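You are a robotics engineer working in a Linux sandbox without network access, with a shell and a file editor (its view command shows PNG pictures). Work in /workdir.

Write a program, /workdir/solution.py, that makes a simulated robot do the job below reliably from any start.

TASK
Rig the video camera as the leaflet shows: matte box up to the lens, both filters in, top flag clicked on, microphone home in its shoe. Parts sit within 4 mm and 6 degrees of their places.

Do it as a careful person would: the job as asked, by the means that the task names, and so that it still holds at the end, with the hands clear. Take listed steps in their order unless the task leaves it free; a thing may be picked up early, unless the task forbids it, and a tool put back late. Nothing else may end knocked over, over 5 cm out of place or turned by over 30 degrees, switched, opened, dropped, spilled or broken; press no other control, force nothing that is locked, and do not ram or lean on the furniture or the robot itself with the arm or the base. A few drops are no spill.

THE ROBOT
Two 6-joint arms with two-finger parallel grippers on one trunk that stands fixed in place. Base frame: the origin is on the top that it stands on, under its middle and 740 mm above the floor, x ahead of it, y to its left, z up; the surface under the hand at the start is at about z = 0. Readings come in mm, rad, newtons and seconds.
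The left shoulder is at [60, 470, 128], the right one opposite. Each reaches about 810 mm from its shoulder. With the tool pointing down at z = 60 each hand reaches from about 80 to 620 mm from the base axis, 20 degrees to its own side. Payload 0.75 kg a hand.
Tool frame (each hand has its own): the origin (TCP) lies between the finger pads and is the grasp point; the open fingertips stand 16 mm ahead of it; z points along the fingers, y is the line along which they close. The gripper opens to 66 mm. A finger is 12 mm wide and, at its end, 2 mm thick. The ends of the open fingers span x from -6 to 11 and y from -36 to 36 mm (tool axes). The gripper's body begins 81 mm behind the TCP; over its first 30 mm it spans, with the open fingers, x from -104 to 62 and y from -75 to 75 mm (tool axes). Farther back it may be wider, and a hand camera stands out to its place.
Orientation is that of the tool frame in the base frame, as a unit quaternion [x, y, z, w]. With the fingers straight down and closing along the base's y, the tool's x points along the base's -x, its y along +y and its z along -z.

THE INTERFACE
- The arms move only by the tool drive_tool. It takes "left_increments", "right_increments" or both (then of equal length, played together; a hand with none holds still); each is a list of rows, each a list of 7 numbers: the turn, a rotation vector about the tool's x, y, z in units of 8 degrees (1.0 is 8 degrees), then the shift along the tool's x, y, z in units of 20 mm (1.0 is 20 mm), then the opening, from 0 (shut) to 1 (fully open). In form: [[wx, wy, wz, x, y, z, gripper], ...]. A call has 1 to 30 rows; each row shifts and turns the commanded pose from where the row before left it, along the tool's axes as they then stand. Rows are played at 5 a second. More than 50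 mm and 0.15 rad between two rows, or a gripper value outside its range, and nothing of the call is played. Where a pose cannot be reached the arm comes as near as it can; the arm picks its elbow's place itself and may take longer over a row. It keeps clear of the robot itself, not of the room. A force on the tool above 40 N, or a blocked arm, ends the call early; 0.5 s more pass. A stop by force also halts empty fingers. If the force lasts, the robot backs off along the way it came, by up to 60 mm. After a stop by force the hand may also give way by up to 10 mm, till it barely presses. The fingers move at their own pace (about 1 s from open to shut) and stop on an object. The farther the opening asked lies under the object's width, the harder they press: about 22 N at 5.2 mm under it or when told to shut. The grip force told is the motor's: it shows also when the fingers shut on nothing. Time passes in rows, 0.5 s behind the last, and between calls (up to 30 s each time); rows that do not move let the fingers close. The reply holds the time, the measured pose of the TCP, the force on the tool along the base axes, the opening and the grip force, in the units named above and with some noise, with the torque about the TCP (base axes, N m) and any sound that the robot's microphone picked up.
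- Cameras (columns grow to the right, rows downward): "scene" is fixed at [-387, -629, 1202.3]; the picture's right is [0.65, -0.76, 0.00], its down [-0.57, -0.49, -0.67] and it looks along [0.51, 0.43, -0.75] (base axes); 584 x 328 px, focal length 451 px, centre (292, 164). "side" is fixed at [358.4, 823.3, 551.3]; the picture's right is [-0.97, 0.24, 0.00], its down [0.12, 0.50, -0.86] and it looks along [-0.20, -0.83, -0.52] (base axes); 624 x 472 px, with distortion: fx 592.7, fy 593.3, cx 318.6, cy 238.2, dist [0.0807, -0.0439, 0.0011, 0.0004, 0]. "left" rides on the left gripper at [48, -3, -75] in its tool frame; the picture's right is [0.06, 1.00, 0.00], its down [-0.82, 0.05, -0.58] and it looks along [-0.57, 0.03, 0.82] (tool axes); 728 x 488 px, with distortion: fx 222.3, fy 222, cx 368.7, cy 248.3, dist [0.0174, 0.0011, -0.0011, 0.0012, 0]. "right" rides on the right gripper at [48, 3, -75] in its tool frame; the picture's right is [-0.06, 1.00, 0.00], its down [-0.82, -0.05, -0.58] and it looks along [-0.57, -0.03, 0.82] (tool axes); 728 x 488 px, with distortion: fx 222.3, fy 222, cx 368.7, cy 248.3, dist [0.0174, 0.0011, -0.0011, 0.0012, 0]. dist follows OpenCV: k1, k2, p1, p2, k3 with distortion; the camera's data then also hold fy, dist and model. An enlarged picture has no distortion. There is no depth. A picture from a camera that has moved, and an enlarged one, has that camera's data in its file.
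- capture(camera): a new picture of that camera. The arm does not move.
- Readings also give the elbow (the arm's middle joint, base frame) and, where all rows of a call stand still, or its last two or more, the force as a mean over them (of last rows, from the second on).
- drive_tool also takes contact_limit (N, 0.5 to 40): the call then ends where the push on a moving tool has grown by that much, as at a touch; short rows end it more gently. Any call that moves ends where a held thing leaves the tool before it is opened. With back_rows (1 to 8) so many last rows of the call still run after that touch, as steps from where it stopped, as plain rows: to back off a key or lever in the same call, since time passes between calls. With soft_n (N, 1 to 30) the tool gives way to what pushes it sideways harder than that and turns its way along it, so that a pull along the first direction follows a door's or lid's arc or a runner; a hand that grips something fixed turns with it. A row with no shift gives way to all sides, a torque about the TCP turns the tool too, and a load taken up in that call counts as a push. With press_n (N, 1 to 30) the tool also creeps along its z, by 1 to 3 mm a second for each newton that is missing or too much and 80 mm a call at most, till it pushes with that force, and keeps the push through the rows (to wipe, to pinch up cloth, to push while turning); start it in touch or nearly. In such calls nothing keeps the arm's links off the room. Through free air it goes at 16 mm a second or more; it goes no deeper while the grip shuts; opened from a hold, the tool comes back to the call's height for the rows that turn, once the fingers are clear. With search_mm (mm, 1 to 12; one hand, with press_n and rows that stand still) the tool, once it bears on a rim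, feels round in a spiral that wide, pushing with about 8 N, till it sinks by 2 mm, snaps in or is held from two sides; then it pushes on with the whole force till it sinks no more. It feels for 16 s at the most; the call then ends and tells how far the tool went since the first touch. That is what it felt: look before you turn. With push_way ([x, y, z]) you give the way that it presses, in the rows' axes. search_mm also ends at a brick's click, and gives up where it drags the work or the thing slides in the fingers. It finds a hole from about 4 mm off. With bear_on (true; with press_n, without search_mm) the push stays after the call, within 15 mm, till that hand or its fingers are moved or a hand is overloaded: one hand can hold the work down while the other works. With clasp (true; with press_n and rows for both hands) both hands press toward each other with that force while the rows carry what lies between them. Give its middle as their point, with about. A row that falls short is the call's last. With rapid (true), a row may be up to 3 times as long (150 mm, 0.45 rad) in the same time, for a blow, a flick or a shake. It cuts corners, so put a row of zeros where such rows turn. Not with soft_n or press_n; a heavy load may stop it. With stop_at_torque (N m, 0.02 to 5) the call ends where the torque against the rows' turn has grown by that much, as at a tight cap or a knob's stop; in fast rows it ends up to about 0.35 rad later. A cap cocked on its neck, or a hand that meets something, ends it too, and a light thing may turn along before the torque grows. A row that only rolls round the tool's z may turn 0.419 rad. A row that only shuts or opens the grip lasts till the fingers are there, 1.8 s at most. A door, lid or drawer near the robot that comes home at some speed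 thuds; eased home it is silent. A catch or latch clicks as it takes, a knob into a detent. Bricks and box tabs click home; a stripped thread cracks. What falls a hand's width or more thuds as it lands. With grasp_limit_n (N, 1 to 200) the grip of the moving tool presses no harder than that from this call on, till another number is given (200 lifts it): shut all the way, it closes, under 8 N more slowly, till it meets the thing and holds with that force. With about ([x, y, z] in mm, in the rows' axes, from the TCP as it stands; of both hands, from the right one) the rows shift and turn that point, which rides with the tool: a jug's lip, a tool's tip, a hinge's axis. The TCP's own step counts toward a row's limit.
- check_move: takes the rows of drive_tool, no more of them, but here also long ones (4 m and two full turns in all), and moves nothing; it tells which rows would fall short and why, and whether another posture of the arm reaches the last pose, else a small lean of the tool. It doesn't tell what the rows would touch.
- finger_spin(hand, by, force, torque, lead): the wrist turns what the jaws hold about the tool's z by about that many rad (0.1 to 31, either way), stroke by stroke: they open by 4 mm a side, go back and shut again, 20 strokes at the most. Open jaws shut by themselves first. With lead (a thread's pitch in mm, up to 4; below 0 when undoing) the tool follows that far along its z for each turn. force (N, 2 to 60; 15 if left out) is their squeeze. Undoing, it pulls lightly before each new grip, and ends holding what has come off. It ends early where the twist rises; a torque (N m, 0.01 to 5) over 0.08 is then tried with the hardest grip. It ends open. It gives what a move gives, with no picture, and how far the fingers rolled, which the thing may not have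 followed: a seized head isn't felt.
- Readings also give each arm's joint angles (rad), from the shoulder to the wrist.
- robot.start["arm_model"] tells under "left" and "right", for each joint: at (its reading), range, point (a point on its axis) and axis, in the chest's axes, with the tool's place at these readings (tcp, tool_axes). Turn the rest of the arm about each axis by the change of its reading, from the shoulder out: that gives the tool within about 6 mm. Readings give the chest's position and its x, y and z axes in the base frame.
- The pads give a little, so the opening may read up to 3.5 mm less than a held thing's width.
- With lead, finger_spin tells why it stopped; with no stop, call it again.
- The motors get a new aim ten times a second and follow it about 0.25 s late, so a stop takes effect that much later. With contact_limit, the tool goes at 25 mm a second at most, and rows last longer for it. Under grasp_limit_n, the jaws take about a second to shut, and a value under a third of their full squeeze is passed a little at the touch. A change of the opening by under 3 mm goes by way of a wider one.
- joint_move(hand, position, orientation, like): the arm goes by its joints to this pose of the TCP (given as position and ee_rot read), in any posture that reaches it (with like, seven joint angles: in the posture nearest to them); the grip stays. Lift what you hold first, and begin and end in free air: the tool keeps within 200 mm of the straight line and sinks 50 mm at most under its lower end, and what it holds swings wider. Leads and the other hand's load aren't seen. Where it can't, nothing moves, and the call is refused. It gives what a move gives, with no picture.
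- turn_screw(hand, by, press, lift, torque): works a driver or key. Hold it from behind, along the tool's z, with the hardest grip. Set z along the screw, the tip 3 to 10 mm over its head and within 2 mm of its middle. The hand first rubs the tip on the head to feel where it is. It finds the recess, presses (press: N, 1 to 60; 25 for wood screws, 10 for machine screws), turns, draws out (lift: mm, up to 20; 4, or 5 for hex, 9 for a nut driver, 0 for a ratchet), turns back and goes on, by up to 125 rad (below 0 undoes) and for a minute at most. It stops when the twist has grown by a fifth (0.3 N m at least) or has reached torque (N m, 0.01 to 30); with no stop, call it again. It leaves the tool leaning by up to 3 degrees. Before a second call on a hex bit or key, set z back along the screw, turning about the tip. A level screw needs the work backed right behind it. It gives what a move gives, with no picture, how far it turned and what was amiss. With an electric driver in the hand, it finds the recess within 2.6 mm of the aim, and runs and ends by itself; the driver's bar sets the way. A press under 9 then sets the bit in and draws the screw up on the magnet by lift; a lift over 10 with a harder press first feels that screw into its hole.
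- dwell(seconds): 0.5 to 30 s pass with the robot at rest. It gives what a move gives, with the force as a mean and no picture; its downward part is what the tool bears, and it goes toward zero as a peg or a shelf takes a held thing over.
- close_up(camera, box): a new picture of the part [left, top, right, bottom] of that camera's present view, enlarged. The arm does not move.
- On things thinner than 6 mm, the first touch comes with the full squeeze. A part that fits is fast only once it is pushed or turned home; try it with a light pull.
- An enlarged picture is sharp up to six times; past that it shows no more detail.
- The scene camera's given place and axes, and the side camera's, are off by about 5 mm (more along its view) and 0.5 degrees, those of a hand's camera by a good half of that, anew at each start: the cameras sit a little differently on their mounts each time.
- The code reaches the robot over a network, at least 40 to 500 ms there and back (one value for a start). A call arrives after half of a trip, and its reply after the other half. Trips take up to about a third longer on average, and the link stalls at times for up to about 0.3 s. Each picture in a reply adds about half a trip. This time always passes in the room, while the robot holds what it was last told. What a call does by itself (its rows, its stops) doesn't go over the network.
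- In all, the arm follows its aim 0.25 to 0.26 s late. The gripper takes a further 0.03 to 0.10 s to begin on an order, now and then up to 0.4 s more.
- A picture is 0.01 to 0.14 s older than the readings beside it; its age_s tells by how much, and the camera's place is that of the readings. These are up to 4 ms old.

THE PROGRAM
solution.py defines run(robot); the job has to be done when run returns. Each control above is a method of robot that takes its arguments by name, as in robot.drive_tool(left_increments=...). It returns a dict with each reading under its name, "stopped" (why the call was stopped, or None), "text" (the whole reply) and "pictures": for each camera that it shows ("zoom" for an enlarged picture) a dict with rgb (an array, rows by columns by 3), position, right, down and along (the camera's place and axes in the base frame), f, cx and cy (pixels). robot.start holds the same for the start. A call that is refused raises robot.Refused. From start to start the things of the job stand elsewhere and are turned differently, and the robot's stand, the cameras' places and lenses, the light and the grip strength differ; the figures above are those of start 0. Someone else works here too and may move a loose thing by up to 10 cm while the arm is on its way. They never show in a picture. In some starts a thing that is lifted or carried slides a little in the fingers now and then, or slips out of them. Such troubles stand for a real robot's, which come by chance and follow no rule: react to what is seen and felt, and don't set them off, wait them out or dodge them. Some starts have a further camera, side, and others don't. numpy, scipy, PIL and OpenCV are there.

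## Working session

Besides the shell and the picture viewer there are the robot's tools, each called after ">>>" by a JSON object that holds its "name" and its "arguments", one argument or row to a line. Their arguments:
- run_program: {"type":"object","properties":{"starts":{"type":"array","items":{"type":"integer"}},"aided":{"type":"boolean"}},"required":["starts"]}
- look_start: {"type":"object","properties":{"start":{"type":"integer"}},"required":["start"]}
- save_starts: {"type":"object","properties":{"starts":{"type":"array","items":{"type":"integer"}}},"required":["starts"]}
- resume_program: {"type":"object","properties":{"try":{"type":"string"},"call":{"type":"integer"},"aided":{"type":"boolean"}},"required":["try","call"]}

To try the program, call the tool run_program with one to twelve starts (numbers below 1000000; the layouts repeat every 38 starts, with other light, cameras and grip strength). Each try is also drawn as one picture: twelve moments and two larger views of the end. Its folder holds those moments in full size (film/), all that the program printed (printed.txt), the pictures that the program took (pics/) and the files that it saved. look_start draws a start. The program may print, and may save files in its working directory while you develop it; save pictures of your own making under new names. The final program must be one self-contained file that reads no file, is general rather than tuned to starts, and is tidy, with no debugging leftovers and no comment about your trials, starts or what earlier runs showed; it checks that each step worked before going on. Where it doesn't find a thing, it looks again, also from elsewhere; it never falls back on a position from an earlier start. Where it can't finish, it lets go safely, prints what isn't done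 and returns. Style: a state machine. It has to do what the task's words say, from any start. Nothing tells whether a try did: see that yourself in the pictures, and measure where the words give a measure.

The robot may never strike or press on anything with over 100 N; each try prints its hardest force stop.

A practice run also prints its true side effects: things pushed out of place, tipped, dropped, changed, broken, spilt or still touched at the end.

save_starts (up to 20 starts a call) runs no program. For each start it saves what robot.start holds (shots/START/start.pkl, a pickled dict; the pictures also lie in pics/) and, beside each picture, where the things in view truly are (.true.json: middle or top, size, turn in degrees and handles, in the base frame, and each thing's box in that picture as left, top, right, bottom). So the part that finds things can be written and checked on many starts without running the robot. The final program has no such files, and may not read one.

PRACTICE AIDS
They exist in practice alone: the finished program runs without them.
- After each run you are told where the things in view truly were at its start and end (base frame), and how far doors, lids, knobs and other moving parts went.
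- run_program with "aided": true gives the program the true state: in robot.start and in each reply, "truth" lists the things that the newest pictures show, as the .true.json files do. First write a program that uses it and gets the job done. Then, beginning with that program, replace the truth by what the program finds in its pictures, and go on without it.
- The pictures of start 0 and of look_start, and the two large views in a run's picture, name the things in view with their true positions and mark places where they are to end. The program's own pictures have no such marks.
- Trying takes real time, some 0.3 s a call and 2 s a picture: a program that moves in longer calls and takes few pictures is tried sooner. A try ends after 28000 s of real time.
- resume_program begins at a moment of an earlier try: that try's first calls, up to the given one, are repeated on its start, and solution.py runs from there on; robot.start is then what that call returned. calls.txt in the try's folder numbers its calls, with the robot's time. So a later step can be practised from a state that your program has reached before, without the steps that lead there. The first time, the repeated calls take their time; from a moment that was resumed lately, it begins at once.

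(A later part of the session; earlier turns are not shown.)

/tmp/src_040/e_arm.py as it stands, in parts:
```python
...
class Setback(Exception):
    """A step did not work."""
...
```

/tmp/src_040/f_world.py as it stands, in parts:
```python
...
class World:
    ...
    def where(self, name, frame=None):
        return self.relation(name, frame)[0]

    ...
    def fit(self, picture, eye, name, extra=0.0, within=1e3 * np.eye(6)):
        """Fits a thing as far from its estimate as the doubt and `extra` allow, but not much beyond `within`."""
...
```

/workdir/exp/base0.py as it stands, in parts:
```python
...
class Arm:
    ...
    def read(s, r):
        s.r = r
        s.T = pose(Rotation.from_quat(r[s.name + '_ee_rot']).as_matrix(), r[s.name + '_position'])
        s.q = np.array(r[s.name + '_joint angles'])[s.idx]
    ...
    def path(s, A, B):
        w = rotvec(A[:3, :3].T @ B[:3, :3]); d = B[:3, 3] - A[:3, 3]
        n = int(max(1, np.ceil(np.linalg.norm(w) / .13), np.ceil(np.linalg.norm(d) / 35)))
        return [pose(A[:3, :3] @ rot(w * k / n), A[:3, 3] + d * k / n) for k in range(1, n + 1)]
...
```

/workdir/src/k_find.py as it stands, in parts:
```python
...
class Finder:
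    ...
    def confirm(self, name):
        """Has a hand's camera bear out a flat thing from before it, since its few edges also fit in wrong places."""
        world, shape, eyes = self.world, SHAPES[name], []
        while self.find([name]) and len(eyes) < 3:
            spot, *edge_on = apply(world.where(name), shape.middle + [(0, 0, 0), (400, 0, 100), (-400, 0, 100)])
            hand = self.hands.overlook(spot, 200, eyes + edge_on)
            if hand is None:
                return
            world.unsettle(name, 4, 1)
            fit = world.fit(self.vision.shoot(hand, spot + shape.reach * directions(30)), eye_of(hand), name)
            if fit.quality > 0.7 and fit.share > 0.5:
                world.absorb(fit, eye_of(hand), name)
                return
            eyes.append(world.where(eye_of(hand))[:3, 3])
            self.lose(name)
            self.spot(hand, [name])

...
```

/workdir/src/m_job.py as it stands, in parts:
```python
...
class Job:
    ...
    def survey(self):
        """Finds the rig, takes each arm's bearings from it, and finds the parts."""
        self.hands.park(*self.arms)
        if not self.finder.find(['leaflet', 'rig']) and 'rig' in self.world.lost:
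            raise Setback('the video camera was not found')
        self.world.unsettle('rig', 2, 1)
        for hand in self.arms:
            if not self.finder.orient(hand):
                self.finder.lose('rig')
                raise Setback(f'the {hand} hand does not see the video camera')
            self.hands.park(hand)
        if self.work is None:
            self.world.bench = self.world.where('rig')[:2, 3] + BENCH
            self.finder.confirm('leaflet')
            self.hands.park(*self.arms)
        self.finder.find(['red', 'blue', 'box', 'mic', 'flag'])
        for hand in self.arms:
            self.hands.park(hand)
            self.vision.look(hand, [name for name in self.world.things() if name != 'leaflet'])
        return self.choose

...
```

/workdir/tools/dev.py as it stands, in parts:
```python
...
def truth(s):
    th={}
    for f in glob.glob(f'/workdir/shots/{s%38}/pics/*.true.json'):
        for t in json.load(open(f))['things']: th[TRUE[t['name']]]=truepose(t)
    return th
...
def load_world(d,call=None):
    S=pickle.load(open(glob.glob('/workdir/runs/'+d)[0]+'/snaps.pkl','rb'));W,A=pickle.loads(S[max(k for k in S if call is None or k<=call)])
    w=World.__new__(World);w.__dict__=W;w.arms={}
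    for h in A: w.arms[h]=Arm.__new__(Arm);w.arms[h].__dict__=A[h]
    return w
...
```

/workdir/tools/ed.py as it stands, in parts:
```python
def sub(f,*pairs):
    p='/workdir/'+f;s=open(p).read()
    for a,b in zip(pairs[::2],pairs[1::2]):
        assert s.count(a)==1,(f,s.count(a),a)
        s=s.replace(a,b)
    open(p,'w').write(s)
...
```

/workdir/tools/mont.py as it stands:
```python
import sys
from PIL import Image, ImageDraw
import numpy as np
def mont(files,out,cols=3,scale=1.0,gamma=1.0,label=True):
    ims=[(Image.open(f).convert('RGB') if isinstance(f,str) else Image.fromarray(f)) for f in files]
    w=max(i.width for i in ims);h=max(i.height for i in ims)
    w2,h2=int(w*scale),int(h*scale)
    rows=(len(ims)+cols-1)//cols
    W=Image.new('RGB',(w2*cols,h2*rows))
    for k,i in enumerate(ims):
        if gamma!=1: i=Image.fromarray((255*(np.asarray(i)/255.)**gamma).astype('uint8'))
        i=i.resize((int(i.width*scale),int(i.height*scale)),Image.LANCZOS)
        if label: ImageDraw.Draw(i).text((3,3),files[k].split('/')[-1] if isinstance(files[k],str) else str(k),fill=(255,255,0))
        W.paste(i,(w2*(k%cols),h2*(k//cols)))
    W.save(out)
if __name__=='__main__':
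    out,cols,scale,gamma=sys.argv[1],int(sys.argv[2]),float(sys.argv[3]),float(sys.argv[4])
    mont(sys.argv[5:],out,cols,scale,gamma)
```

>>> {"name": "run_program", "arguments": {
  "starts": [174,37,166,78,33,16,18,10,24,15,6,29],
  "aided": true
}}

```text
start 174: the program ran to its end; ended at 61 s after 36 calls; force stops 0; side effects: none; picture: runs/041_start174/film.png
truly, at the start (base frame, mm): matte box middle [148.0, 16.0, 75.0], turned 158.0 degrees; red filter middle [477.0, 266.0, 61.0], turned -63.0 degrees; blue filter middle [455.0, 309.0, 61.0], turned -63.0 degrees; orange microphone middle [304.0, 343.0, 22.0], turned -84.0 degrees; top flag middle [215.0, -284.0, 8.0], turned 115.0 degrees; filter stand middle [466.0, 288.0, 15.0], turned -63.0 degrees; video camera middle [318.0, 70.0, 88.0], turned -90.0 degrees; leaflet middle [511.0, -161.0, 133.0], turned -91.0 degrees
truly, at the end (base frame, mm): matte box middle [148.0, 16.0, 75.0], turned 158.0 degrees; red filter middle [477.0, 266.0, 61.0], turned -63.0 degrees; blue filter middle [455.0, 309.0, 61.0], turned -63.0 degrees; orange microphone middle [304.0, 343.0, 22.0], turned -84.0 degrees; top flag middle [215.0, -284.0, 8.0], turned 115.0 degrees; video camera middle [318.0, 70.0, 88.0], turned -90.0 degrees; filter stand middle [466.0, 288.0, 15.0], turned -63.0 degrees; leaflet middle [511.0, -161.0, 133.0], turned -91.0 degrees
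33/0/7 | -> | 5/0/1 | right leaflet q0.92 n250 s31
rig 2/0/0 box 2/0/1 stand 5/0/0 flag 3/0/1 mic 5/0/1 red 5/0/0 blue 4/0/0 leaflet 5/0/1

start 37: the program ran to its end; ended at 169 s after 88 calls; force stops 0; side effects: none; picture: runs/041_start37/film.png
truly, at the start (base frame, mm): matte box middle [110.0, -141.0, 75.0], turned -166.0 degrees; red filter middle [369.0, 354.0, 61.0], turned -119.0 degrees; blue filter middle [393.0, 396.0, 61.0], turned -119.0 degrees; orange microphone middle [166.0, 169.0, 22.0], turned 50.0 degrees; top flag middle [257.0, -354.0, 8.0], turned 67.0 degrees; video camera middle [318.0, 70.0, 88.0], turned -90.0 degrees; filter stand middle [381.0, 375.0, 15.0], turned -119.0 degrees; leaflet middle [504.0, 12.0, 133.0], turned -94.0 degrees
truly, at the end (base frame, mm): matte box middle [110.0, -141.0, 75.0], turned -166.0 degrees; red filter middle [369.0, 354.0, 61.0], turned -119.0 degrees; blue filter middle [393.0, 396.0, 61.0], turned -119.0 degrees; orange microphone middle [166.0, 169.0, 22.0], turned 50.0 degrees; top flag middle [257.0, -354.0, 8.0], turned 67.0 degrees; filter stand middle [381.0, 375.0, 15.0], turned -119.0 degrees; video camera middle [318.0, 70.0, 88.0], turned -90.0 degrees
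161/0/37 | -> | 3/0/1 | right leaflet q0.14 n212 s18 | left leaflet q0.50 n261 s41 | left leaflet q0.87 n210 s1
rig 1/0/0 box 0/0/0 stand 2/0/-0 flag 2/0/1 mic 2/0/0 red 2/1/0 blue 3/0/-0 leaflet 3/0/1

start 166: the program ran to its end; ended at 92 s after 56 calls; force stops 0; side effects: none; picture: runs/041_start166/film.png
truly, at the start (base frame, mm): matte box middle [297.0, -215.0, 75.0], turned 114.0 degrees; red filter middle [359.0, 203.0, 61.0], turned -87.0 degrees; blue filter middle [357.0, 251.0, 61.0], turned -87.0 degrees; orange microphone middle [132.0, 203.0, 22.0], turned 27.0 degrees; top flag middle [86.0, -157.0, 8.0], turned -76.0 degrees; video camera middle [268.0, 20.0, 88.0], turned -90.0 degrees; filter stand middle [358.0, 227.0, 15.0], turned -87.0 degrees; leaflet middle [509.0, -142.0, 133.0], turned -82.0 degrees
truly, at the end (base frame, mm): matte box middle [297.0, -215.0, 75.0], turned 114.0 degrees; red filter middle [359.0, 203.0, 61.0], turned -87.0 degrees; blue filter middle [357.0, 251.0, 61.0], turned -87.0 degrees; orange microphone middle [132.0, 203.0, 22.0], turned 27.0 degrees; top flag middle [86.0, -157.0, 8.0], turned -76.0 degrees; filter stand middle [358.0, 227.0, 15.0], turned -87.0 degrees; video camera middle [268.0, 20.0, 88.0], turned -90.0 degrees; leaflet middle [509.0, -142.0, 133.0], turned -82.0 degrees
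planted 122/0/-1 | -> | 2/0/-1 | right leaflet q0.64 n300 s11 | right leaflet q0.73 n309 s9
rig 1/0/0 box 1/0/-0 stand 1/0/0 flag 1/0/-0 mic 2/0/0 red 1/0/-1 blue 1/0/1 leaflet 1/0/-1

start 78: the program ran to its end; ended at 56 s after 31 calls; force stops 0; side effects: none; picture: runs/041_start78/film.png
truly, at the start (base frame, mm): matte box middle [232.0, -311.0, 75.0], turned 30.0 degrees; red filter middle [272.0, 165.0, 61.0], turned -92.0 degrees; blue filter middle [274.0, 212.0, 61.0], turned -92.0 degrees; orange microphone middle [50.0, 246.0, 22.0], turned 4.0 degrees; top flag middle [286.0, -511.0, 8.0], turned 142.0 degrees; video camera middle [218.0, -80.0, 88.0], turned -90.0 degrees; leaflet middle [481.0, -229.0, 133.0], turned -89.0 degrees; filter stand middle [273.0, 189.0, 15.0], turned -92.0 degrees
truly, at the end (base frame, mm): matte box middle [232.0, -311.0, 75.0], turned 30.0 degrees; red filter middle [272.0, 165.0, 61.0], turned -92.0 degrees; blue filter middle [274.0, 212.0, 61.0], turned -92.0 degrees; orange microphone middle [50.0, 246.0, 22.0], turned 4.0 degrees; top flag middle [286.0, -511.0, 8.0], turned 142.0 degrees; leaflet middle [481.0, -229.0, 133.0], turned -89.0 degrees; filter stand middle [273.0, 189.0, 15.0], turned -92.0 degrees; video camera middle [218.0, -80.0, 88.0], turned -90.0 degrees
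planted 124/0/-0 | -> | 15/0/-0 | right leaflet q0.54 n228 s32 | right leaflet q0.85 n209 s1
rig 4/0/0 box 4/0/0 stand 5/0/0 flag 6/0/-0 mic 4/0/-0 red 5/0/0 blue 5/0/0 leaflet 8/0/1

start 33: the program ran to its end; ended at 58 s after 36 calls; force stops 0; side effects: none; picture: runs/041_start33/film.png
truly, at the start (base frame, mm): matte box middle [145.0, -162.0, 75.0], turned -142.0 degrees; red filter middle [500.0, 295.0, 61.0], turned -105.0 degrees; blue filter middle [512.0, 342.0, 61.0], turned -105.0 degrees; orange microphone middle [305.0, 261.0, 22.0], turned -157.0 degrees; top flag middle [136.0, -325.0, 8.0], turned 112.0 degrees; video camera middle [318.0, 70.0, 88.0], turned -90.0 degrees; filter stand middle [506.0, 318.0, 15.0], turned -105.0 degrees; leaflet middle [523.0, 2.0, 133.0], turned -89.0 degrees
truly, at the end (base frame, mm): matte box middle [145.0, -162.0, 75.0], turned -142.0 degrees; red filter middle [500.0, 295.0, 61.0], turned -105.0 degrees; blue filter middle [512.0, 342.0, 61.0], turned -105.0 degrees; orange microphone middle [305.0, 261.0, 22.0], turned -157.0 degrees; top flag middle [136.0, -325.0, 8.0], turned 112.0 degrees; video camera middle [318.0, 70.0, 88.0], turned -90.0 degrees; filter stand middle [506.0, 318.0, 15.0], turned -105.0 degrees
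planted 124/0/-0 | -> | 10/0/1 | right leaflet q0.42 n288 s11 | right leaflet q0.91 n212 s1
rig 5/0/-0 box 6/0/-0 stand 3/0/-0 flag 7/0/-1 mic 3/0/0 red 4/0/-1 blue 4/0/0 leaflet 10/0/1

start 16: the program ran to its end; ended at 50 s after 30 calls; force stops 0; side effects: none; picture: runs/041_start16/film.png
truly, at the start (base frame, mm): matte box middle [64.0, -135.0, 75.0], turned 157.0 degrees; red filter middle [268.0, 301.0, 61.0], turned -67.0 degrees; blue filter middle [249.0, 346.0, 61.0], turned -67.0 degrees; orange microphone middle [133.0, 335.0, 22.0], turned -80.0 degrees; top flag middle [164.0, -140.0, 8.0], turned -1.0 degrees; filter stand middle [258.0, 324.0, 15.0], turned -67.0 degrees; video camera middle [118.0, 70.0, 88.0], turned -90.0 degrees
truly, at the end (base frame, mm): matte box middle [64.0, -135.0, 75.0], turned 157.0 degrees; red filter middle [268.0, 301.0, 61.0], turned -67.0 degrees; blue filter middle [249.0, 346.0, 61.0], turned -67.0 degrees; orange microphone middle [133.0, 335.0, 22.0], turned -80.0 degrees; top flag middle [164.0, -140.0, 8.0], turned -1.0 degrees; filter stand middle [258.0, 324.0, 15.0], turned -67.0 degrees; video camera middle [118.0, 70.0, 88.0], turned -90.0 degrees
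10/0/0 | -> | 18/0/-0 | right leaflet q0.87 n278 s4
rig 7/0/-1 box 5/0/-1 stand 11/0/-1 flag 6/0/-1 mic 10/0/0 red 10/0/-0 blue 11/0/-0 leaflet 14/0/-0

start 18: the program ran to its end; ended at 50 s after 32 calls; force stops 0; side effects: none; picture: runs/041_start18/film.png
truly, at the start (base frame, mm): matte box middle [7.0, -261.0, 75.0], turned 32.0 degrees; red filter middle [251.0, 112.0, 61.0], turned -127.0 degrees; blue filter middle [280.0, 150.0, 61.0], turned -127.0 degrees; orange microphone middle [132.0, 251.0, 22.0], turned -120.0 degrees; top flag middle [165.0, -271.0, 8.0], turned -80.0 degrees; leaflet middle [381.0, -209.0, 133.0], turned -89.0 degrees; video camera middle [118.0, -30.0, 88.0], turned -90.0 degrees; filter stand middle [265.0, 131.0, 15.0], turned -127.0 degrees
truly, at the end (base frame, mm): matte box middle [7.0, -261.0, 75.0], turned 32.0 degrees; red filter middle [251.0, 112.0, 61.0], turned -127.0 degrees; blue filter middle [280.0, 150.0, 61.0], turned -127.0 degrees; orange microphone middle [132.0, 251.0, 22.0], turned -120.0 degrees; top flag middle [165.0, -271.0, 8.0], turned -80.0 degrees; leaflet middle [381.0, -209.0, 133.0], turned -89.0 degrees; filter stand middle [265.0, 131.0, 15.0], turned -127.0 degrees
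2/0/-0 | -> | 4/0/1 | right leaflet q0.93 n283 s3
rig 1/0/0 box 1/0/0 stand 2/0/-0 flag 1/0/-0 mic 2/0/-0 red 2/0/-0 blue 2/0/-0 leaflet 5/0/0

start 10: the program ran to its end; ended at 57 s after 43 calls; force stops 0; side effects: none; picture: runs/041_start10/film.png
truly, at the start (base frame, mm): matte box middle [227.0, -352.0, 75.0], turned 13.0 degrees; red filter middle [397.0, 148.0, 61.0], turned -54.0 degrees; blue filter middle [369.0, 187.0, 61.0], turned -54.0 degrees; orange microphone middle [270.0, 287.0, 22.0], turned -177.0 degrees; top flag middle [19.0, -290.0, 8.0], turned -147.0 degrees; video camera middle [268.0, -80.0, 88.0], turned -90.0 degrees; filter stand middle [383.0, 167.0, 15.0], turned -54.0 degrees; leaflet middle [530.0, -322.0, 133.0], turned -87.0 degrees
truly, at the end (base frame, mm): matte box middle [227.0, -352.0, 75.0], turned 13.0 degrees; red filter middle [397.0, 148.0, 61.0], turned -54.0 degrees; blue filter middle [369.0, 187.0, 61.0], turned -54.0 degrees; orange microphone middle [270.0, 287.0, 22.0], turned -177.0 degrees; top flag middle [19.0, -290.0, 8.0], turned -147.0 degrees; leaflet middle [530.0, -322.0, 133.0], turned -87.0 degrees; filter stand middle [383.0, 167.0, 15.0], turned -54.0 degrees; video camera middle [268.0, -80.0, 88.0], turned -90.0 degrees
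planted 121/0/-0 | -> | 5/0/-0 | right leaflet q0.62 n238 s8 | right leaflet q0.90 n285 s2
rig 2/0/0 box 1/0/0 stand 3/0/-0 flag 5/0/-0 mic 3/0/1 red 3/0/-0 blue 2/1/-0 leaflet 3/0/-0

start 24: the program ran to its end; ended at 51 s after 30 calls; force stops 0; side effects: none; picture: runs/041_start24/film.png
truly, at the start (base frame, mm): matte box middle [371.0, -160.0, 75.0], turned 62.0 degrees; red filter middle [515.0, 289.0, 61.0], turned -105.0 degrees; blue filter middle [527.0, 336.0, 61.0], turned -105.0 degrees; orange microphone middle [473.0, 166.0, 22.0], turned 35.0 degrees; top flag middle [135.0, -320.0, 8.0], turned -179.0 degrees; video camera middle [318.0, 70.0, 88.0], turned -90.0 degrees; filter stand middle [521.0, 312.0, 15.0], turned -105.0 degrees
truly, at the end (base frame, mm): matte box middle [371.0, -160.0, 75.0], turned 62.0 degrees; red filter middle [515.0, 289.0, 61.0], turned -105.0 degrees; blue filter middle [527.0, 336.0, 61.0], turned -105.0 degrees; orange microphone middle [473.0, 166.0, 22.0], turned 35.0 degrees; top flag middle [135.0, -320.0, 8.0], turned -179.0 degrees; video camera middle [318.0, 70.0, 88.0], turned -90.0 degrees; filter stand middle [521.0, 312.0, 15.0], turned -105.0 degrees
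? | -> | 5/0/0 | right leaflet q0.96 n269 s1
rig 4/0/0 box 4/0/0 stand 3/0/-0 flag 2/0/0 mic 2/0/1 red 3/0/-1 blue 4/0/0 leaflet 4/0/-0

start 15: the program ran to its end; ended at 76 s after 50 calls; force stops 0; side effects: none; picture: runs/041_start15/film.png
truly, at the start (base frame, mm): matte box middle [142.0, -244.0, 75.0], turned -100.0 degrees; red filter middle [349.0, 229.0, 61.0], turned -120.0 degrees; blue filter middle [374.0, 270.0, 61.0], turned -120.0 degrees; orange microphone middle [43.0, 214.0, 22.0], turned -152.0 degrees; top flag middle [237.0, -364.0, 8.0], turned 178.0 degrees; video camera middle [218.0, -30.0, 88.0], turned -90.0 degrees; leaflet middle [410.0, -135.0, 133.0], turned -94.0 degrees; filter stand middle [362.0, 249.0, 15.0], turned -120.0 degrees
truly, at the end (base frame, mm): matte box middle [142.0, -244.0, 75.0], turned -100.0 degrees; red filter middle [349.0, 229.0, 61.0], turned -120.0 degrees; blue filter middle [374.0, 270.0, 61.0], turned -120.0 degrees; orange microphone middle [43.0, 214.0, 22.0], turned -152.0 degrees; top flag middle [237.0, -364.0, 8.0], turned 178.0 degrees; filter stand middle [362.0, 249.0, 15.0], turned -120.0 degrees; leaflet middle [410.0, -135.0, 133.0], turned -94.0 degrees
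planted 124/0/0 | -> | 2/0/0 | right leaflet q0.66 n195 s11 | right leaflet q0.93 n254 s1
rig 1/0/-0 box 2/0/0 stand 1/0/-0 flag 2/0/-0 mic 8/0/0 red 0/0/-0 blue 1/0/-0 leaflet 4/0/1

start 6: the program ran to its end; ended at 51 s after 32 calls; force stops 0; side effects: none; picture: runs/041_start6/film.png
truly, at the start (base frame, mm): matte box middle [170.0, -171.0, 75.0], turned -141.0 degrees; red filter middle [356.0, 344.0, 61.0], turned -121.0 degrees; blue filter middle [381.0, 386.0, 61.0], turned -121.0 degrees; orange microphone middle [177.0, 172.0, 22.0], turned -49.0 degrees; top flag middle [297.0, -382.0, 8.0], turned -170.0 degrees; video camera middle [318.0, 70.0, 88.0], turned -90.0 degrees; filter stand middle [368.0, 365.0, 15.0], turned -121.0 degrees; leaflet middle [555.0, 16.0, 133.0], turned -104.0 degrees
truly, at the end (base frame, mm): matte box middle [170.0, -171.0, 75.0], turned -141.0 degrees; red filter middle [356.0, 344.0, 61.0], turned -121.0 degrees; blue filter middle [381.0, 386.0, 61.0], turned -121.0 degrees; orange microphone middle [177.0, 172.0, 22.0], turned -49.0 degrees; top flag middle [297.0, -382.0, 8.0], turned -170.0 degrees; filter stand middle [368.0, 365.0, 15.0], turned -121.0 degrees; video camera middle [318.0, 70.0, 88.0], turned -90.0 degrees
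planted 125/0/1 | -> | 4/0/0 | left leaflet q0.66 n274 s50 | left leaflet q0.96 n251 s0
rig 5/0/0 box 4/0/0 stand 6/0/1 flag 6/0/0 mic 5/0/0 red 6/0/1 blue 6/1/1 leaflet 12/0/0

start 29: the program ran to its end; ended at 52 s after 30 calls; force stops 0; side effects: none; picture: runs/041_start29/film.png
truly, at the start (base frame, mm): matte box middle [185.0, -374.0, 75.0], turned 66.0 degrees; red filter middle [304.0, 340.0, 61.0], turned -68.0 degrees; blue filter middle [286.0, 384.0, 61.0], turned -68.0 degrees; orange microphone middle [487.0, 221.0, 22.0], turned 4.0 degrees; top flag middle [330.0, -179.0, 8.0], turned 83.0 degrees; video camera middle [318.0, 70.0, 88.0], turned -90.0 degrees; filter stand middle [295.0, 362.0, 15.0], turned -68.0 degrees; leaflet middle [526.0, -241.0, 133.0], turned -89.0 degrees
truly, at the end (base frame, mm): matte box middle [185.0, -374.0, 75.0], turned 66.0 degrees; red filter middle [304.0, 340.0, 61.0], turned -68.0 degrees; blue filter middle [286.0, 384.0, 61.0], turned -68.0 degrees; orange microphone middle [487.0, 221.0, 22.0], turned 4.0 degrees; top flag middle [330.0, -179.0, 8.0], turned 83.0 degrees; filter stand middle [295.0, 362.0, 15.0], turned -68.0 degrees; video camera middle [318.0, 70.0, 88.0], turned -90.0 degrees; leaflet middle [526.0, -241.0, 133.0], turned -89.0 degrees
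14/0/-0 | -> | 6/0/0 | right leaflet q0.93 n258 s2
rig 6/0/0 box 3/0/1 stand 6/0/0 flag 5/0/-0 mic 8/0/-0 red 6/0/1 blue 7/0/1 leaflet 7/0/0
```

```bash
cd /workdir; cat > /tmp/lf4.py <<'E'
exec(open('/workdir/tools/dev.py').read())
import re
for s in (174,37,166,78,33,16,18,10,24,15,6,29):
  for d in sorted(glob.glob(f'/workdir/runs/0*_start{s}'))[-2:]:
    n=os.path.basename(d)
    if not os.path.exists(d+'/snaps.pkl'): continue
    m=re.search(r'\[(\d+) \d+s\] STATE choose',open(d+'/log.txt').read())
    try: w=load_world(n,int(m[1]) if m else None)
    except Exception as e: continue
    t=truth(s)
    print(n,*[k+str((w.where(k)-t[k])[:3,3].round().astype(int)) for k in ('rig','box','stand','flag','leaflet') if k in t])
E
python3 /tmp/lf4.py; cut -c1-140 runs/041_start37/log.txt | head -30; python3 tools/mont.py view/lf.png 6 0.36 0.7 $(ls runs/041_start37/pics/*.png | sed -n 4,39p)
```

```text
040_start174 rig[1 3 0] box[0 1 0] stand[0 3 0] flag[1 0 0] leaflet[ 199 -288    0]
041_start174 rig[-2  1  0] box[-2 -1  0] stand[-4  2  0] flag[ 0 -3  0] leaflet[-2 -4  0]
022_start37 rig[ 0 -1  0] box[ 1 -1  1] stand[-1  2  0] flag[ 3 -4  0] leaflet[106 154  -1]
041_start37 rig[ 0 -1  0] box[0 0 0] stand[-2  2  0] flag[ 1 -1  0] leaflet[-3  0  0]
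040_start166 rig[-1  1  0] box[0 1 0] stand[-2  2  0] flag[-2  0  0] leaflet[ 13 -17   0]
041_start166 rig[0 0 0] box[1 0 0] stand[0 1 0] flag[0 0 0] leaflet[0 1 0]
028_start78 rig[3 3 0] box[3 1 0] stand[2 4 0] flag[ 4  1 -1] leaflet[ 8 -1  0]
041_start78 rig[3 3 0] box[4 1 0] stand[3 4 0] flag[6 1 0] leaflet[ 8 -2  0]
034_start33 rig[-4 -3  0] box[-6 -4  0] stand[-3 -4  0] flag[-7 -5  0] leaflet[-3 -7  0]
041_start33 rig[-3 -4  0] box[-5 -3  0] stand[-1 -3  0] flag[-6 -4  0] leaflet[ -1 -10   0]
034_start16 rig[ 7 -3  1] box[ 5 -3  0] stand[11 -5  0] flag[ 5 -5 -1]
041_start16 rig[ 7 -2  1] box[ 5 -2  0] stand[10 -4  0] flag[ 5 -4 -1]
018_start18 rig[0 0 0] box[ 0 -1  0] stand[0 1 0] flag[ 0 -1  0] leaflet[ 2 -2  0]
041_start18 rig[0 1 0] box[-1  0  0] stand[1 2 0] flag[1 0 0] leaflet[ 4 -2  0]
034_start10 rig[-2  1  0] box[-1  0  0] stand[-2  3  0] flag[ 4 -3  0] leaflet[3 1 0]
041_start10 rig[-2  1  0] box[-1  0  0] stand[-2  3  0] flag[ 4 -3  0] leaflet[-2  3  0]
021_start24 rig[1 2 0] box[2 1 0] stand[1 4 0] flag[1 1 0]
041_start24 rig[ 3 -2  0] box[ 3 -1  0] stand[3 1 0] flag[2 0 0]
019_start15 rig[4 1 0] box[3 1 0] stand[5 2 0] flag[4 1 0] leaflet[ 5 -1  0]
041_start15 rig[-1 -1  0] box[-1 -1  0] stand[-1  1  0] flag[-1 -2  0] leaflet[-3 -3  0]
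013_start6 rig[2 1 1] box[1 1 0] stand[2 4 0] flag[  3 281 306] leaflet[0 0 0]
041_start6 rig[2 4 0] box[3 3 0] stand[0 6 0] flag[5 3 0] leaflet[ 6 10  0]
021_start29 rig[-3  3  0] box[0 1 0] stand[-3  5  0] flag[-2  3  0] leaflet[2 5 0]
041_start29 rig[-6  1  0] box[-3  1  0] stand[-6  3  0] flag[-4  3  0] leaflet[-7  2  0]
[0 0s]   fit right right q0.98 n158 s3 (2.5 0.7 2.7 | -0.0 0.2 -0.1) 
[0 0s]   fit left left q0.86 n159 s3 (-1.7 1.0 -3.7 | 0.1 -0.3 0.4) 
[0 0s] STATE survey None
[35 74s]   fit left rig q0.37 n590 s31 (36.8 -70.2 7.3 | -0.3 -2.4 -1.3) 
[37 78s]   fit left rig q0.75 n600 s1 (5.3 29.7 0.8 | 0.9 0.2 -1.1) 
[40 84s]   fit right rig q0.73 n600 s0 (0.3 -0.3 -0.4 | 0.0 0.0 -0.1) 
[43 91s]   fit right leaflet q0.14 n212 s18 (-38.5 97.5 5.4 | -0.2 3.7 4.0) 
[69 136s]   fit left leaflet q0.50 n261 s41 (12.3 -15.7 -0.3 | -0.1 -0.7 9.6) 
[74 145s]   fit left leaflet q0.87 n210 s1 (2.1 1.3 1.2 | 0.0 0.3 1.4) 
[77 151s]   fit scene stand q0.78 n111 s1 (-4.9 -1.6 -3.7 | 0.0 0.1 -0.1) 
[77 151s]   fit scene blue q0.88 n109 s2 (-6.5 -1.9 -4.4 | -0.2 0.4 0.2) 
[87 151s]   fit left rig q0.79 n184 s3 (0.2 -0.6 2.1 | 0.9 -0.3 0.1) 
[87 151s]   fit left box q0.81 n143 s2 (-0.0 11.0 -2.3 | -0.2 -0.1 0.1) 
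[87 151s]   fit left stand q0.52 n191 s4 (1.1 -9.7 0.5 | -0.8 0.0 0.3) 
[87 151s]   fit left stand q0.58 n192 s5 (2.3 -15.1 9.9 | -4.3 -1.8 -0.6) WIDE
[87 151s]   fit left mic q0.89 n120 s3 (-3.6 5.2 -1.9 | -0.1 -0.3 0.7) 
[87 151s]   fit left red q0.69 n87 s1 (0.9 -0.8 -0.0 | 0.1 -0.5 0.4) 
[87 151s]   fit left blue q0.79 n98 s3 (-1.8 1.7 -0.5 | -0.3 0.4 -0.9) 
[88 151s]   fit right box q0.88 n410 s8 (-3.1 -3.8 2.0 | -0.9 1.2 0.5) 
[88 151s]   fit right flag q0.80 n142 s6 (0.4 1.2 -2.8 | 0.4 -0.2 -0.1) 
[88 151s] cpu 75.08
```

View /workdir/view/lf.png

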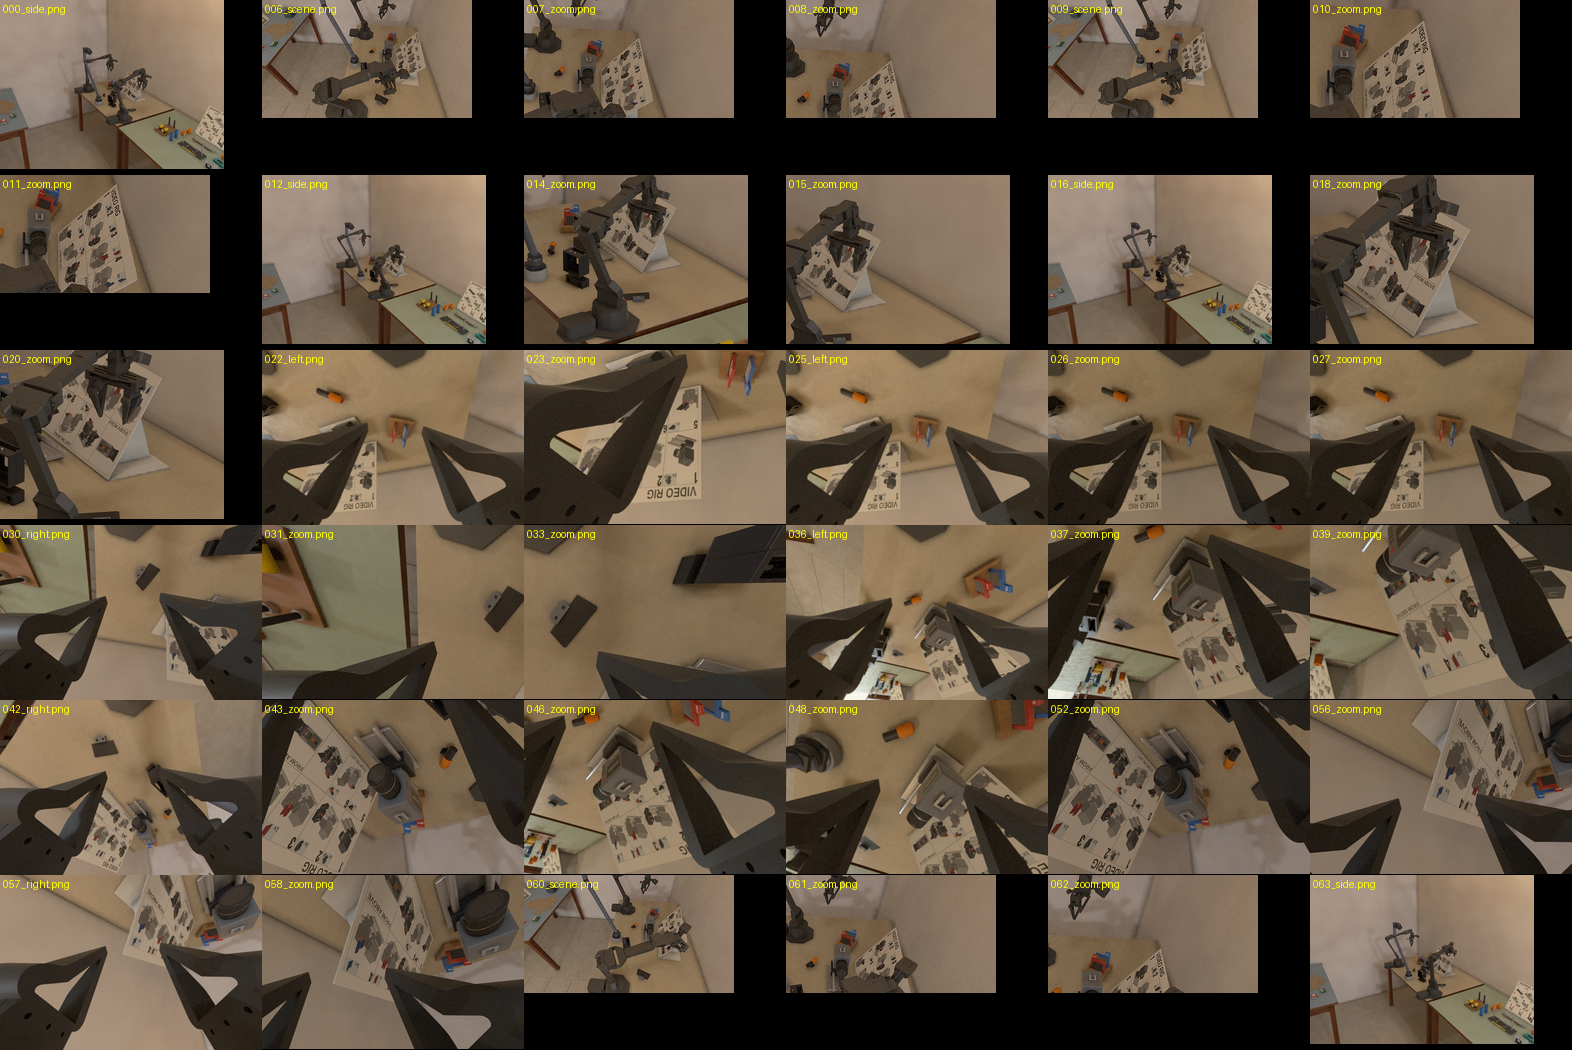

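```bash
cd /workdir; PYTHONPATH=tools python3 - <<'E'
from ed import *
sub('src/k_find.py','len(eyes) < 3:','len(eyes) < 5:','fit.quality > 0.7 and fit.share > 0.5:','fit.quality > 0.77 and fit.share > 0.5 and fit.surprise < 20:')
sub('src/m_job.py','''self.world.lost:
            raise Setback('the video camera was not found')''','''self.world.lost:
            self.finder.confirm('leaflet')
            raise Setback('the video camera was not found')''',
'''"""Finds the rig, takes each arm's bearings from it, and finds the parts."""''','''"""Finds the rig, takes each arm's bearings from it, makes sure of the leaflet, and finds the parts."""''')
E
tools/bd.sh
```

```text
2494 solution.py
```

>>> {"name": "run_program", "arguments": {
  "starts": [176,177,178,179,180,181,182,183,184,185,187,189]
}}

```text
start 176: the program ran to its end; ended at 946 s after 496 calls; force stops 0; side effects: none; picture: runs/042_start176/film.png
truly, at the start (base frame, mm): matte box middle [371.0, -160.0, 75.0], turned 62.0 degrees; red filter middle [515.0, 289.0, 61.0], turned -105.0 degrees; blue filter middle [527.0, 336.0, 61.0], turned -105.0 degrees; orange microphone middle [473.0, 166.0, 22.0], turned 35.0 degrees; top flag middle [135.0, -320.0, 8.0], turned -179.0 degrees; video camera middle [318.0, 70.0, 88.0], turned -90.0 degrees; filter stand middle [521.0, 312.0, 15.0], turned -105.0 degrees
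truly, at the end (base frame, mm): matte box middle [318.0, -18.0, 97.0], turned -91.0 degrees; red filter middle [318.0, 1.0, 136.0], turned -91.0 degrees; blue filter middle [318.0, -12.0, 136.0], turned -91.0 degrees; orange microphone middle [318.0, 133.0, 190.0], turned -90.0 degrees; top flag middle [317.0, -62.0, 172.0], turned -91.0 degrees; video camera middle [318.0, 70.0, 88.0], turned -90.0 degrees; filter stand middle [523.0, 312.0, 15.0], turned -106.0 degrees
The video camera is rigged.
box b0 0.5>0.4; red b0 2.9>3.0; box b0 0.6>0.8; blue b0 0.7>1.1; flag b1 0.3>0.9; mic b4 0.9>1.5

start 177: the program ran to its end; ended at 969 s after 484 calls; force stops 0; side effects: none; picture: runs/042_start177/film.png
truly, at the start (base frame, mm): matte box middle [178.0, -156.0, 75.0], turned -15.0 degrees; red filter middle [501.0, 267.0, 61.0], turned -94.0 degrees; blue filter middle [504.0, 314.0, 61.0], turned -94.0 degrees; orange microphone middle [163.0, 233.0, 22.0], turned 21.0 degrees; top flag middle [325.0, -289.0, 8.0], turned -135.0 degrees; video camera middle [318.0, 70.0, 88.0], turned -90.0 degrees; filter stand middle [503.0, 290.0, 15.0], turned -94.0 degrees; leaflet middle [550.0, -33.0, 133.0], turned -82.0 degrees
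truly, at the end (base frame, mm): matte box middle [318.0, -17.0, 97.0], turned -90.0 degrees; red filter middle [318.0, 2.0, 136.0], turned -90.0 degrees; blue filter middle [318.0, -11.0, 136.0], turned -90.0 degrees; orange microphone middle [318.0, 134.0, 190.0], turned -90.0 degrees; top flag middle [318.0, -61.0, 172.0], turned -90.0 degrees; video camera middle [318.0, 70.0, 88.0], turned -90.0 degrees; filter stand middle [496.0, 292.0, 15.0], turned -94.0 degrees
carry: the left arm was stopped on its way (stopped in row 10 (left hand): the held thing left the tool; the commanded pose is now the measured one)
  [330] +Y8(136,141,12) ? l23 lean31 >fit
carry: the left arm was stopped on its way (stopped in row 8 (left hand): the held thing left the tool; the commanded pose is now the measured one)
  [370] +Y6(164,200,13) ? l23 lean15 >set_down+Y8(320,280,13)
  [388] +Y8(182,159,13) ? l23 lean49 >fit
The video camera is rigged.
box b0 -0.2>0.5; red b0 1.0>0.9; blue b0 -0.4>1.6; flag b0 0.4>0.0; mic b0 0.0>0.7; mic b0 0.7>0.4

start 178: the program ran to its end; ended at 724 s after 365 calls; force stops 0; side effects: none; picture: runs/042_start178/film.png
truly, at the start (base frame, mm): matte box middle [419.0, -146.0, 75.0], turned -97.0 degrees; red filter middle [279.0, 321.0, 61.0], turned -81.0 degrees; blue filter middle [272.0, 368.0, 61.0], turned -81.0 degrees; orange microphone middle [534.0, 412.0, 22.0], turned -166.0 degrees; top flag middle [202.0, -364.0, 8.0], turned -92.0 degrees; video camera middle [318.0, 70.0, 88.0], turned -90.0 degrees; filter stand middle [276.0, 344.0, 15.0], turned -81.0 degrees
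truly, at the end (base frame, mm): matte box middle [318.0, -18.0, 97.0], turned -90.0 degrees; red filter middle [318.0, 2.0, 136.0], turned -90.0 degrees; blue filter middle [318.0, -11.0, 136.0], turned -90.0 degrees; orange microphone middle [318.0, 133.0, 190.0], turned -90.0 degrees; top flag middle [318.0, -61.0, 172.0], turned -90.0 degrees; filter stand middle [278.0, 344.0, 15.0], turned -81.0 degrees; video camera middle [318.0, 70.0, 88.0], turned -90.0 degrees
The video camera is rigged.
box b1 0.8>0.2; red b0 -0.0>0.4; blue b0 -0.4>1.0; flag b0 0.3>0.7; mic b0 0.8>1.3

start 179: the program ran to its end; ended at 698 s after 400 calls; force stops 0; side effects: none; picture: runs/042_start179/film.png
truly, at the start (base frame, mm): matte box middle [306.0, -266.0, 75.0], turned -72.0 degrees; red filter middle [343.0, 164.0, 61.0], turned -68.0 degrees; blue filter middle [325.0, 208.0, 61.0], turned -68.0 degrees; orange microphone middle [464.0, 103.0, 22.0], turned -149.0 degrees; top flag middle [74.0, -255.0, 8.0], turned 177.0 degrees; video camera middle [318.0, -30.0, 88.0], turned -90.0 degrees; filter stand middle [334.0, 186.0, 15.0], turned -68.0 degrees; leaflet middle [600.0, -169.0, 133.0], turned -90.0 degrees
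truly, at the end (base frame, mm): matte box middle [318.0, -118.0, 97.0], turned -91.0 degrees; red filter middle [318.0, -99.0, 136.0], turned -91.0 degrees; blue filter middle [318.0, -111.0, 136.0], turned -90.0 degrees; orange microphone middle [318.0, 33.0, 190.0], turned -90.0 degrees; top flag middle [318.0, -162.0, 172.0], turned -90.0 degrees; filter stand middle [329.0, 187.0, 15.0], turned -67.0 degrees; video camera middle [318.0, -30.0, 88.0], turned -90.0 degrees
The video camera is rigged.
box b0 0.1>0.7; red b0 1.0>2.0; blue b0 -0.4>0.0; blue b0 -0.1>-0.5; flag b0 -0.1>1.1; mic b0 1.0>1.2

start 180: the program ran to its end; ended at 663 s after 369 calls; force stops 0; side effects: none; picture: runs/042_start180/film.png
truly, at the start (base frame, mm): matte box middle [269.0, -227.0, 75.0], turned 172.0 degrees; red filter middle [365.0, 165.0, 61.0], turned -108.0 degrees; blue filter middle [380.0, 211.0, 61.0], turned -108.0 degrees; orange microphone middle [229.0, 371.0, 22.0], turned 147.0 degrees; top flag middle [218.0, -433.0, 8.0], turned -151.0 degrees; video camera middle [318.0, -30.0, 88.0], turned -90.0 degrees; filter stand middle [373.0, 188.0, 15.0], turned -108.0 degrees; leaflet middle [511.0, -189.0, 133.0], turned -93.0 degrees
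truly, at the end (base frame, mm): matte box middle [318.0, -117.0, 97.0], turned -90.0 degrees; red filter middle [318.0, -98.0, 136.0], turned -90.0 degrees; blue filter middle [318.0, -110.0, 136.0], turned -90.0 degrees; orange microphone middle [319.0, 33.0, 190.0], turned -90.0 degrees; top flag middle [318.0, -161.0, 172.0], turned -90.0 degrees; filter stand middle [373.0, 188.0, 15.0], turned -108.0 degrees; leaflet middle [511.0, -189.0, 133.0], turned -93.0 degrees; video camera middle [318.0, -30.0, 88.0], turned -90.0 degrees
The video camera is rigged.
box b0 0.2>0.1; red b0 0.2>0.4; blue b1 0.8>1.7; RELOC; flag b0 0.4>0.6; mic b0 0.7>0.6

start 181: the program ran to its end; ended at 731 s after 351 calls; force stops 0; side effects: none; picture: runs/042_start181/film.png
truly, at the start (base frame, mm): matte box middle [185.0, -374.0, 75.0], turned 66.0 degrees; red filter middle [304.0, 340.0, 61.0], turned -68.0 degrees; blue filter middle [286.0, 384.0, 61.0], turned -68.0 degrees; orange microphone middle [487.0, 221.0, 22.0], turned 4.0 degrees; top flag middle [330.0, -179.0, 8.0], turned 83.0 degrees; video camera middle [318.0, 70.0, 88.0], turned -90.0 degrees; filter stand middle [295.0, 362.0, 15.0], turned -68.0 degrees; leaflet middle [526.0, -241.0, 133.0], turned -89.0 degrees
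truly, at the end (base frame, mm): matte box middle [318.0, -17.0, 97.0], turned -90.0 degrees; red filter middle [318.0, 3.0, 136.0], turned -90.0 degrees; blue filter middle [318.0, -10.0, 136.0], turned -90.0 degrees; orange microphone middle [318.0, 133.0, 190.0], turned -90.0 degrees; top flag middle [318.0, -61.0, 172.0], turned -90.0 degrees; filter stand middle [293.0, 363.0, 15.0], turned -67.0 degrees; video camera middle [318.0, 70.0, 88.0], turned -90.0 degrees; leaflet middle [526.0, -241.0, 133.0], turned -89.0 degrees
The video camera is rigged.
box b0 0.3>0.3; red b0 0.6>1.1; blue b0 -0.6>0.9; flag b0 1.0>-0.6; mic b0 -0.6>0.2

start 182: the program ran to its end; ended at 713 s after 360 calls; force stops 0; side effects: none; picture: runs/042_start182/film.png
truly, at the start (base frame, mm): matte box middle [336.0, -70.0, 75.0], turned -32.0 degrees; red filter middle [392.0, 138.0, 61.0], turned -111.0 degrees; blue filter middle [409.0, 183.0, 61.0], turned -111.0 degrees; orange microphone middle [193.0, 181.0, 22.0], turned 45.0 degrees; top flag middle [263.0, -352.0, 8.0], turned -132.0 degrees; video camera middle [218.0, -30.0, 88.0], turned -90.0 degrees; leaflet middle [504.0, -217.0, 133.0], turned -89.0 degrees; filter stand middle [400.0, 161.0, 15.0], turned -111.0 degrees
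truly, at the end (base frame, mm): matte box middle [218.0, -118.0, 97.0], turned -90.0 degrees; red filter middle [219.0, -98.0, 136.0], turned -90.0 degrees; blue filter middle [218.0, -111.0, 136.0], turned -90.0 degrees; orange microphone middle [217.0, 33.0, 190.0], turned -90.0 degrees; top flag middle [218.0, -161.0, 172.0], turned -90.0 degrees; leaflet middle [504.0, -217.0, 133.0], turned -89.0 degrees; filter stand middle [400.0, 159.0, 15.0], turned -111.0 degrees; video camera middle [218.0, -30.0, 88.0], turned -90.0 degrees
The video camera is rigged.
box b0 0.4>0.5; red b0 1.3>1.8; blue b0 0.2>-0.0; flag b0 0.6>0.4; mic b0 0.4>0.5

start 183: the program ran to its end; ended at 699 s after 382 calls; force stops 0; side effects: none; picture: runs/042_start183/film.png
truly, at the start (base frame, mm): matte box middle [320.0, -158.0, 75.0], turned 173.0 degrees; red filter middle [494.0, 243.0, 61.0], turned -81.0 degrees; blue filter middle [486.0, 291.0, 61.0], turned -81.0 degrees; orange microphone middle [246.0, 381.0, 22.0], turned -89.0 degrees; top flag middle [122.0, -325.0, 8.0], turned -155.0 degrees; video camera middle [318.0, 70.0, 88.0], turned -90.0 degrees; filter stand middle [490.0, 267.0, 15.0], turned -81.0 degrees
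truly, at the end (base frame, mm): matte box middle [318.0, -18.0, 97.0], turned -91.0 degrees; red filter middle [318.0, 1.0, 136.0], turned -91.0 degrees; blue filter middle [318.0, -12.0, 136.0], turned -91.0 degrees; orange microphone middle [318.0, 133.0, 190.0], turned -90.0 degrees; top flag middle [317.0, -62.0, 172.0], turned -91.0 degrees; video camera middle [318.0, 70.0, 88.0], turned -90.0 degrees; filter stand middle [489.0, 268.0, 15.0], turned -81.0 degrees
The video camera is rigged.
box b0 -0.2>0.2; red b0 0.5>1.1; blue b0 0.5>1.7; flag b2 2.1>0.6; mic b0 0.6>1.9

start 184: the program ran to its end; ended at 690 s after 390 calls; force stops 0; side effects: none; picture: runs/042_start184/film.png
truly, at the start (base frame, mm): matte box middle [240.0, -225.0, 75.0], turned 118.0 degrees; red filter middle [440.0, 94.0, 61.0], turned -129.0 degrees; blue filter middle [470.0, 131.0, 61.0], turned -129.0 degrees; orange microphone middle [128.0, 136.0, 22.0], turned -125.0 degrees; top flag middle [321.0, -344.0, 8.0], turned -109.0 degrees; video camera middle [268.0, -30.0, 88.0], turned -90.0 degrees; leaflet middle [535.0, -268.0, 133.0], turned -98.0 degrees; filter stand middle [455.0, 113.0, 15.0], turned -129.0 degrees
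truly, at the end (base frame, mm): matte box middle [268.0, -117.0, 97.0], turned -90.0 degrees; red filter middle [268.0, -98.0, 136.0], turned -90.0 degrees; blue filter middle [268.0, -111.0, 136.0], turned -90.0 degrees; orange microphone middle [268.0, 33.0, 190.0], turned -90.0 degrees; top flag middle [268.0, -161.0, 172.0], turned -90.0 degrees; leaflet middle [535.0, -268.0, 133.0], turned -98.0 degrees; video camera middle [268.0, -30.0, 88.0], turned -90.0 degrees
The video camera is rigged.
box b0 0.4>0.5; red b0 1.1>1.3; blue b1 0.5>1.3; flag b0 -0.6>0.6; mic b0 0.6>0.7

start 185: the program ran to its end; ended at 725 s after 397 calls; force stops 0; side effects: none; picture: runs/042_start185/film.png
truly, at the start (base frame, mm): matte box middle [145.0, -162.0, 75.0], turned -142.0 degrees; red filter middle [500.0, 295.0, 61.0], turned -105.0 degrees; blue filter middle [512.0, 342.0, 61.0], turned -105.0 degrees; orange microphone middle [305.0, 261.0, 22.0], turned -157.0 degrees; top flag middle [136.0, -325.0, 8.0], turned 112.0 degrees; video camera middle [318.0, 70.0, 88.0], turned -90.0 degrees; filter stand middle [506.0, 318.0, 15.0], turned -105.0 degrees; leaflet middle [523.0, 2.0, 133.0], turned -89.0 degrees
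truly, at the end (base frame, mm): matte box middle [318.0, -17.0, 97.0], turned -90.0 degrees; red filter middle [318.0, 2.0, 136.0], turned -90.0 degrees; blue filter middle [318.0, -11.0, 136.0], turned -90.0 degrees; orange microphone middle [318.0, 133.0, 190.0], turned -90.0 degrees; top flag middle [318.0, -61.0, 172.0], turned -90.0 degrees; video camera middle [318.0, 70.0, 88.0], turned -90.0 degrees; filter stand middle [506.0, 319.0, 15.0], turned -105.0 degrees
  [232] +Z0(129,-328,8) ? r18 lean6 >set_down+Z0(220,-180,8)
  [251] +Z0(221,-182,8) ? r42 lean16 >fit
The video camera is rigged.
box b0 0.4>0.1; red b0 -0.6>0.3; blue b0 0.2>1.0; flag b0 -0.1>0.5; mic b0 0.5>2.2; flag b0 1.1>0.2

start 187: the program ran to its end; ended at 602 s after 344 calls; force stops 0; side effects: none; picture: runs/042_start187/film.png
truly, at the start (base frame, mm): matte box middle [259.0, -223.0, 75.0], turned 135.0 degrees; red filter middle [455.0, 238.0, 61.0], turned -103.0 degrees; blue filter middle [466.0, 285.0, 61.0], turned -103.0 degrees; orange microphone middle [109.0, 140.0, 22.0], turned 60.0 degrees; top flag middle [113.0, -118.0, 8.0], turned -109.0 degrees; video camera middle [268.0, 20.0, 88.0], turned -90.0 degrees; filter stand middle [461.0, 262.0, 15.0], turned -103.0 degrees
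truly, at the end (base frame, mm): matte box middle [268.0, -67.0, 97.0], turned -90.0 degrees; red filter middle [268.0, -48.0, 136.0], turned -90.0 degrees; blue filter middle [268.0, -60.0, 136.0], turned -90.0 degrees; orange microphone middle [268.0, 83.0, 190.0], turned -90.0 degrees; top flag middle [268.0, -111.0, 172.0], turned -90.0 degrees; filter stand middle [460.0, 262.0, 15.0], turned -104.0 degrees; video camera middle [268.0, 20.0, 88.0], turned -90.0 degrees; leaflet middle [502.0, -114.0, 133.0], turned -84.0 degrees
The video camera is rigged.
box b0 -0.1>0.7; red b0 0.7>1.4; blue b0 -0.1>0.6; flag b0 0.5>0.7; mic b0 0.7>0.1

start 189: the program ran to its end; ended at 763 s after 371 calls; force stops 0; side effects: none; picture: runs/042_start189/film.png
truly, at the start (base frame, mm): matte box middle [110.0, -141.0, 75.0], turned -166.0 degrees; red filter middle [369.0, 354.0, 61.0], turned -119.0 degrees; blue filter middle [393.0, 396.0, 61.0], turned -119.0 degrees; orange microphone middle [166.0, 169.0, 22.0], turned 50.0 degrees; top flag middle [257.0, -354.0, 8.0], turned 67.0 degrees; video camera middle [318.0, 70.0, 88.0], turned -90.0 degrees; filter stand middle [381.0, 375.0, 15.0], turned -119.0 degrees; leaflet middle [504.0, 12.0, 133.0], turned -94.0 degrees
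truly, at the end (base frame, mm): matte box middle [318.0, -18.0, 97.0], turned -90.0 degrees; red filter middle [318.0, 2.0, 136.0], turned -90.0 degrees; blue filter middle [318.0, -11.0, 136.0], turned -90.0 degrees; orange microphone middle [318.0, 133.0, 190.0], turned -90.0 degrees; top flag middle [318.0, -61.0, 172.0], turned -90.0 degrees; filter stand middle [382.0, 376.0, 15.0], turned -119.0 degrees; video camera middle [318.0, 70.0, 88.0], turned -90.0 degrees
The video camera is rigged.
box b0 0.2>0.4; red b0 0.3>0.5; blue b0 -0.8>0.2; flag b0 0.6>1.0; mic b0 1.0>2.2; flag b0 0.0>0.7
```

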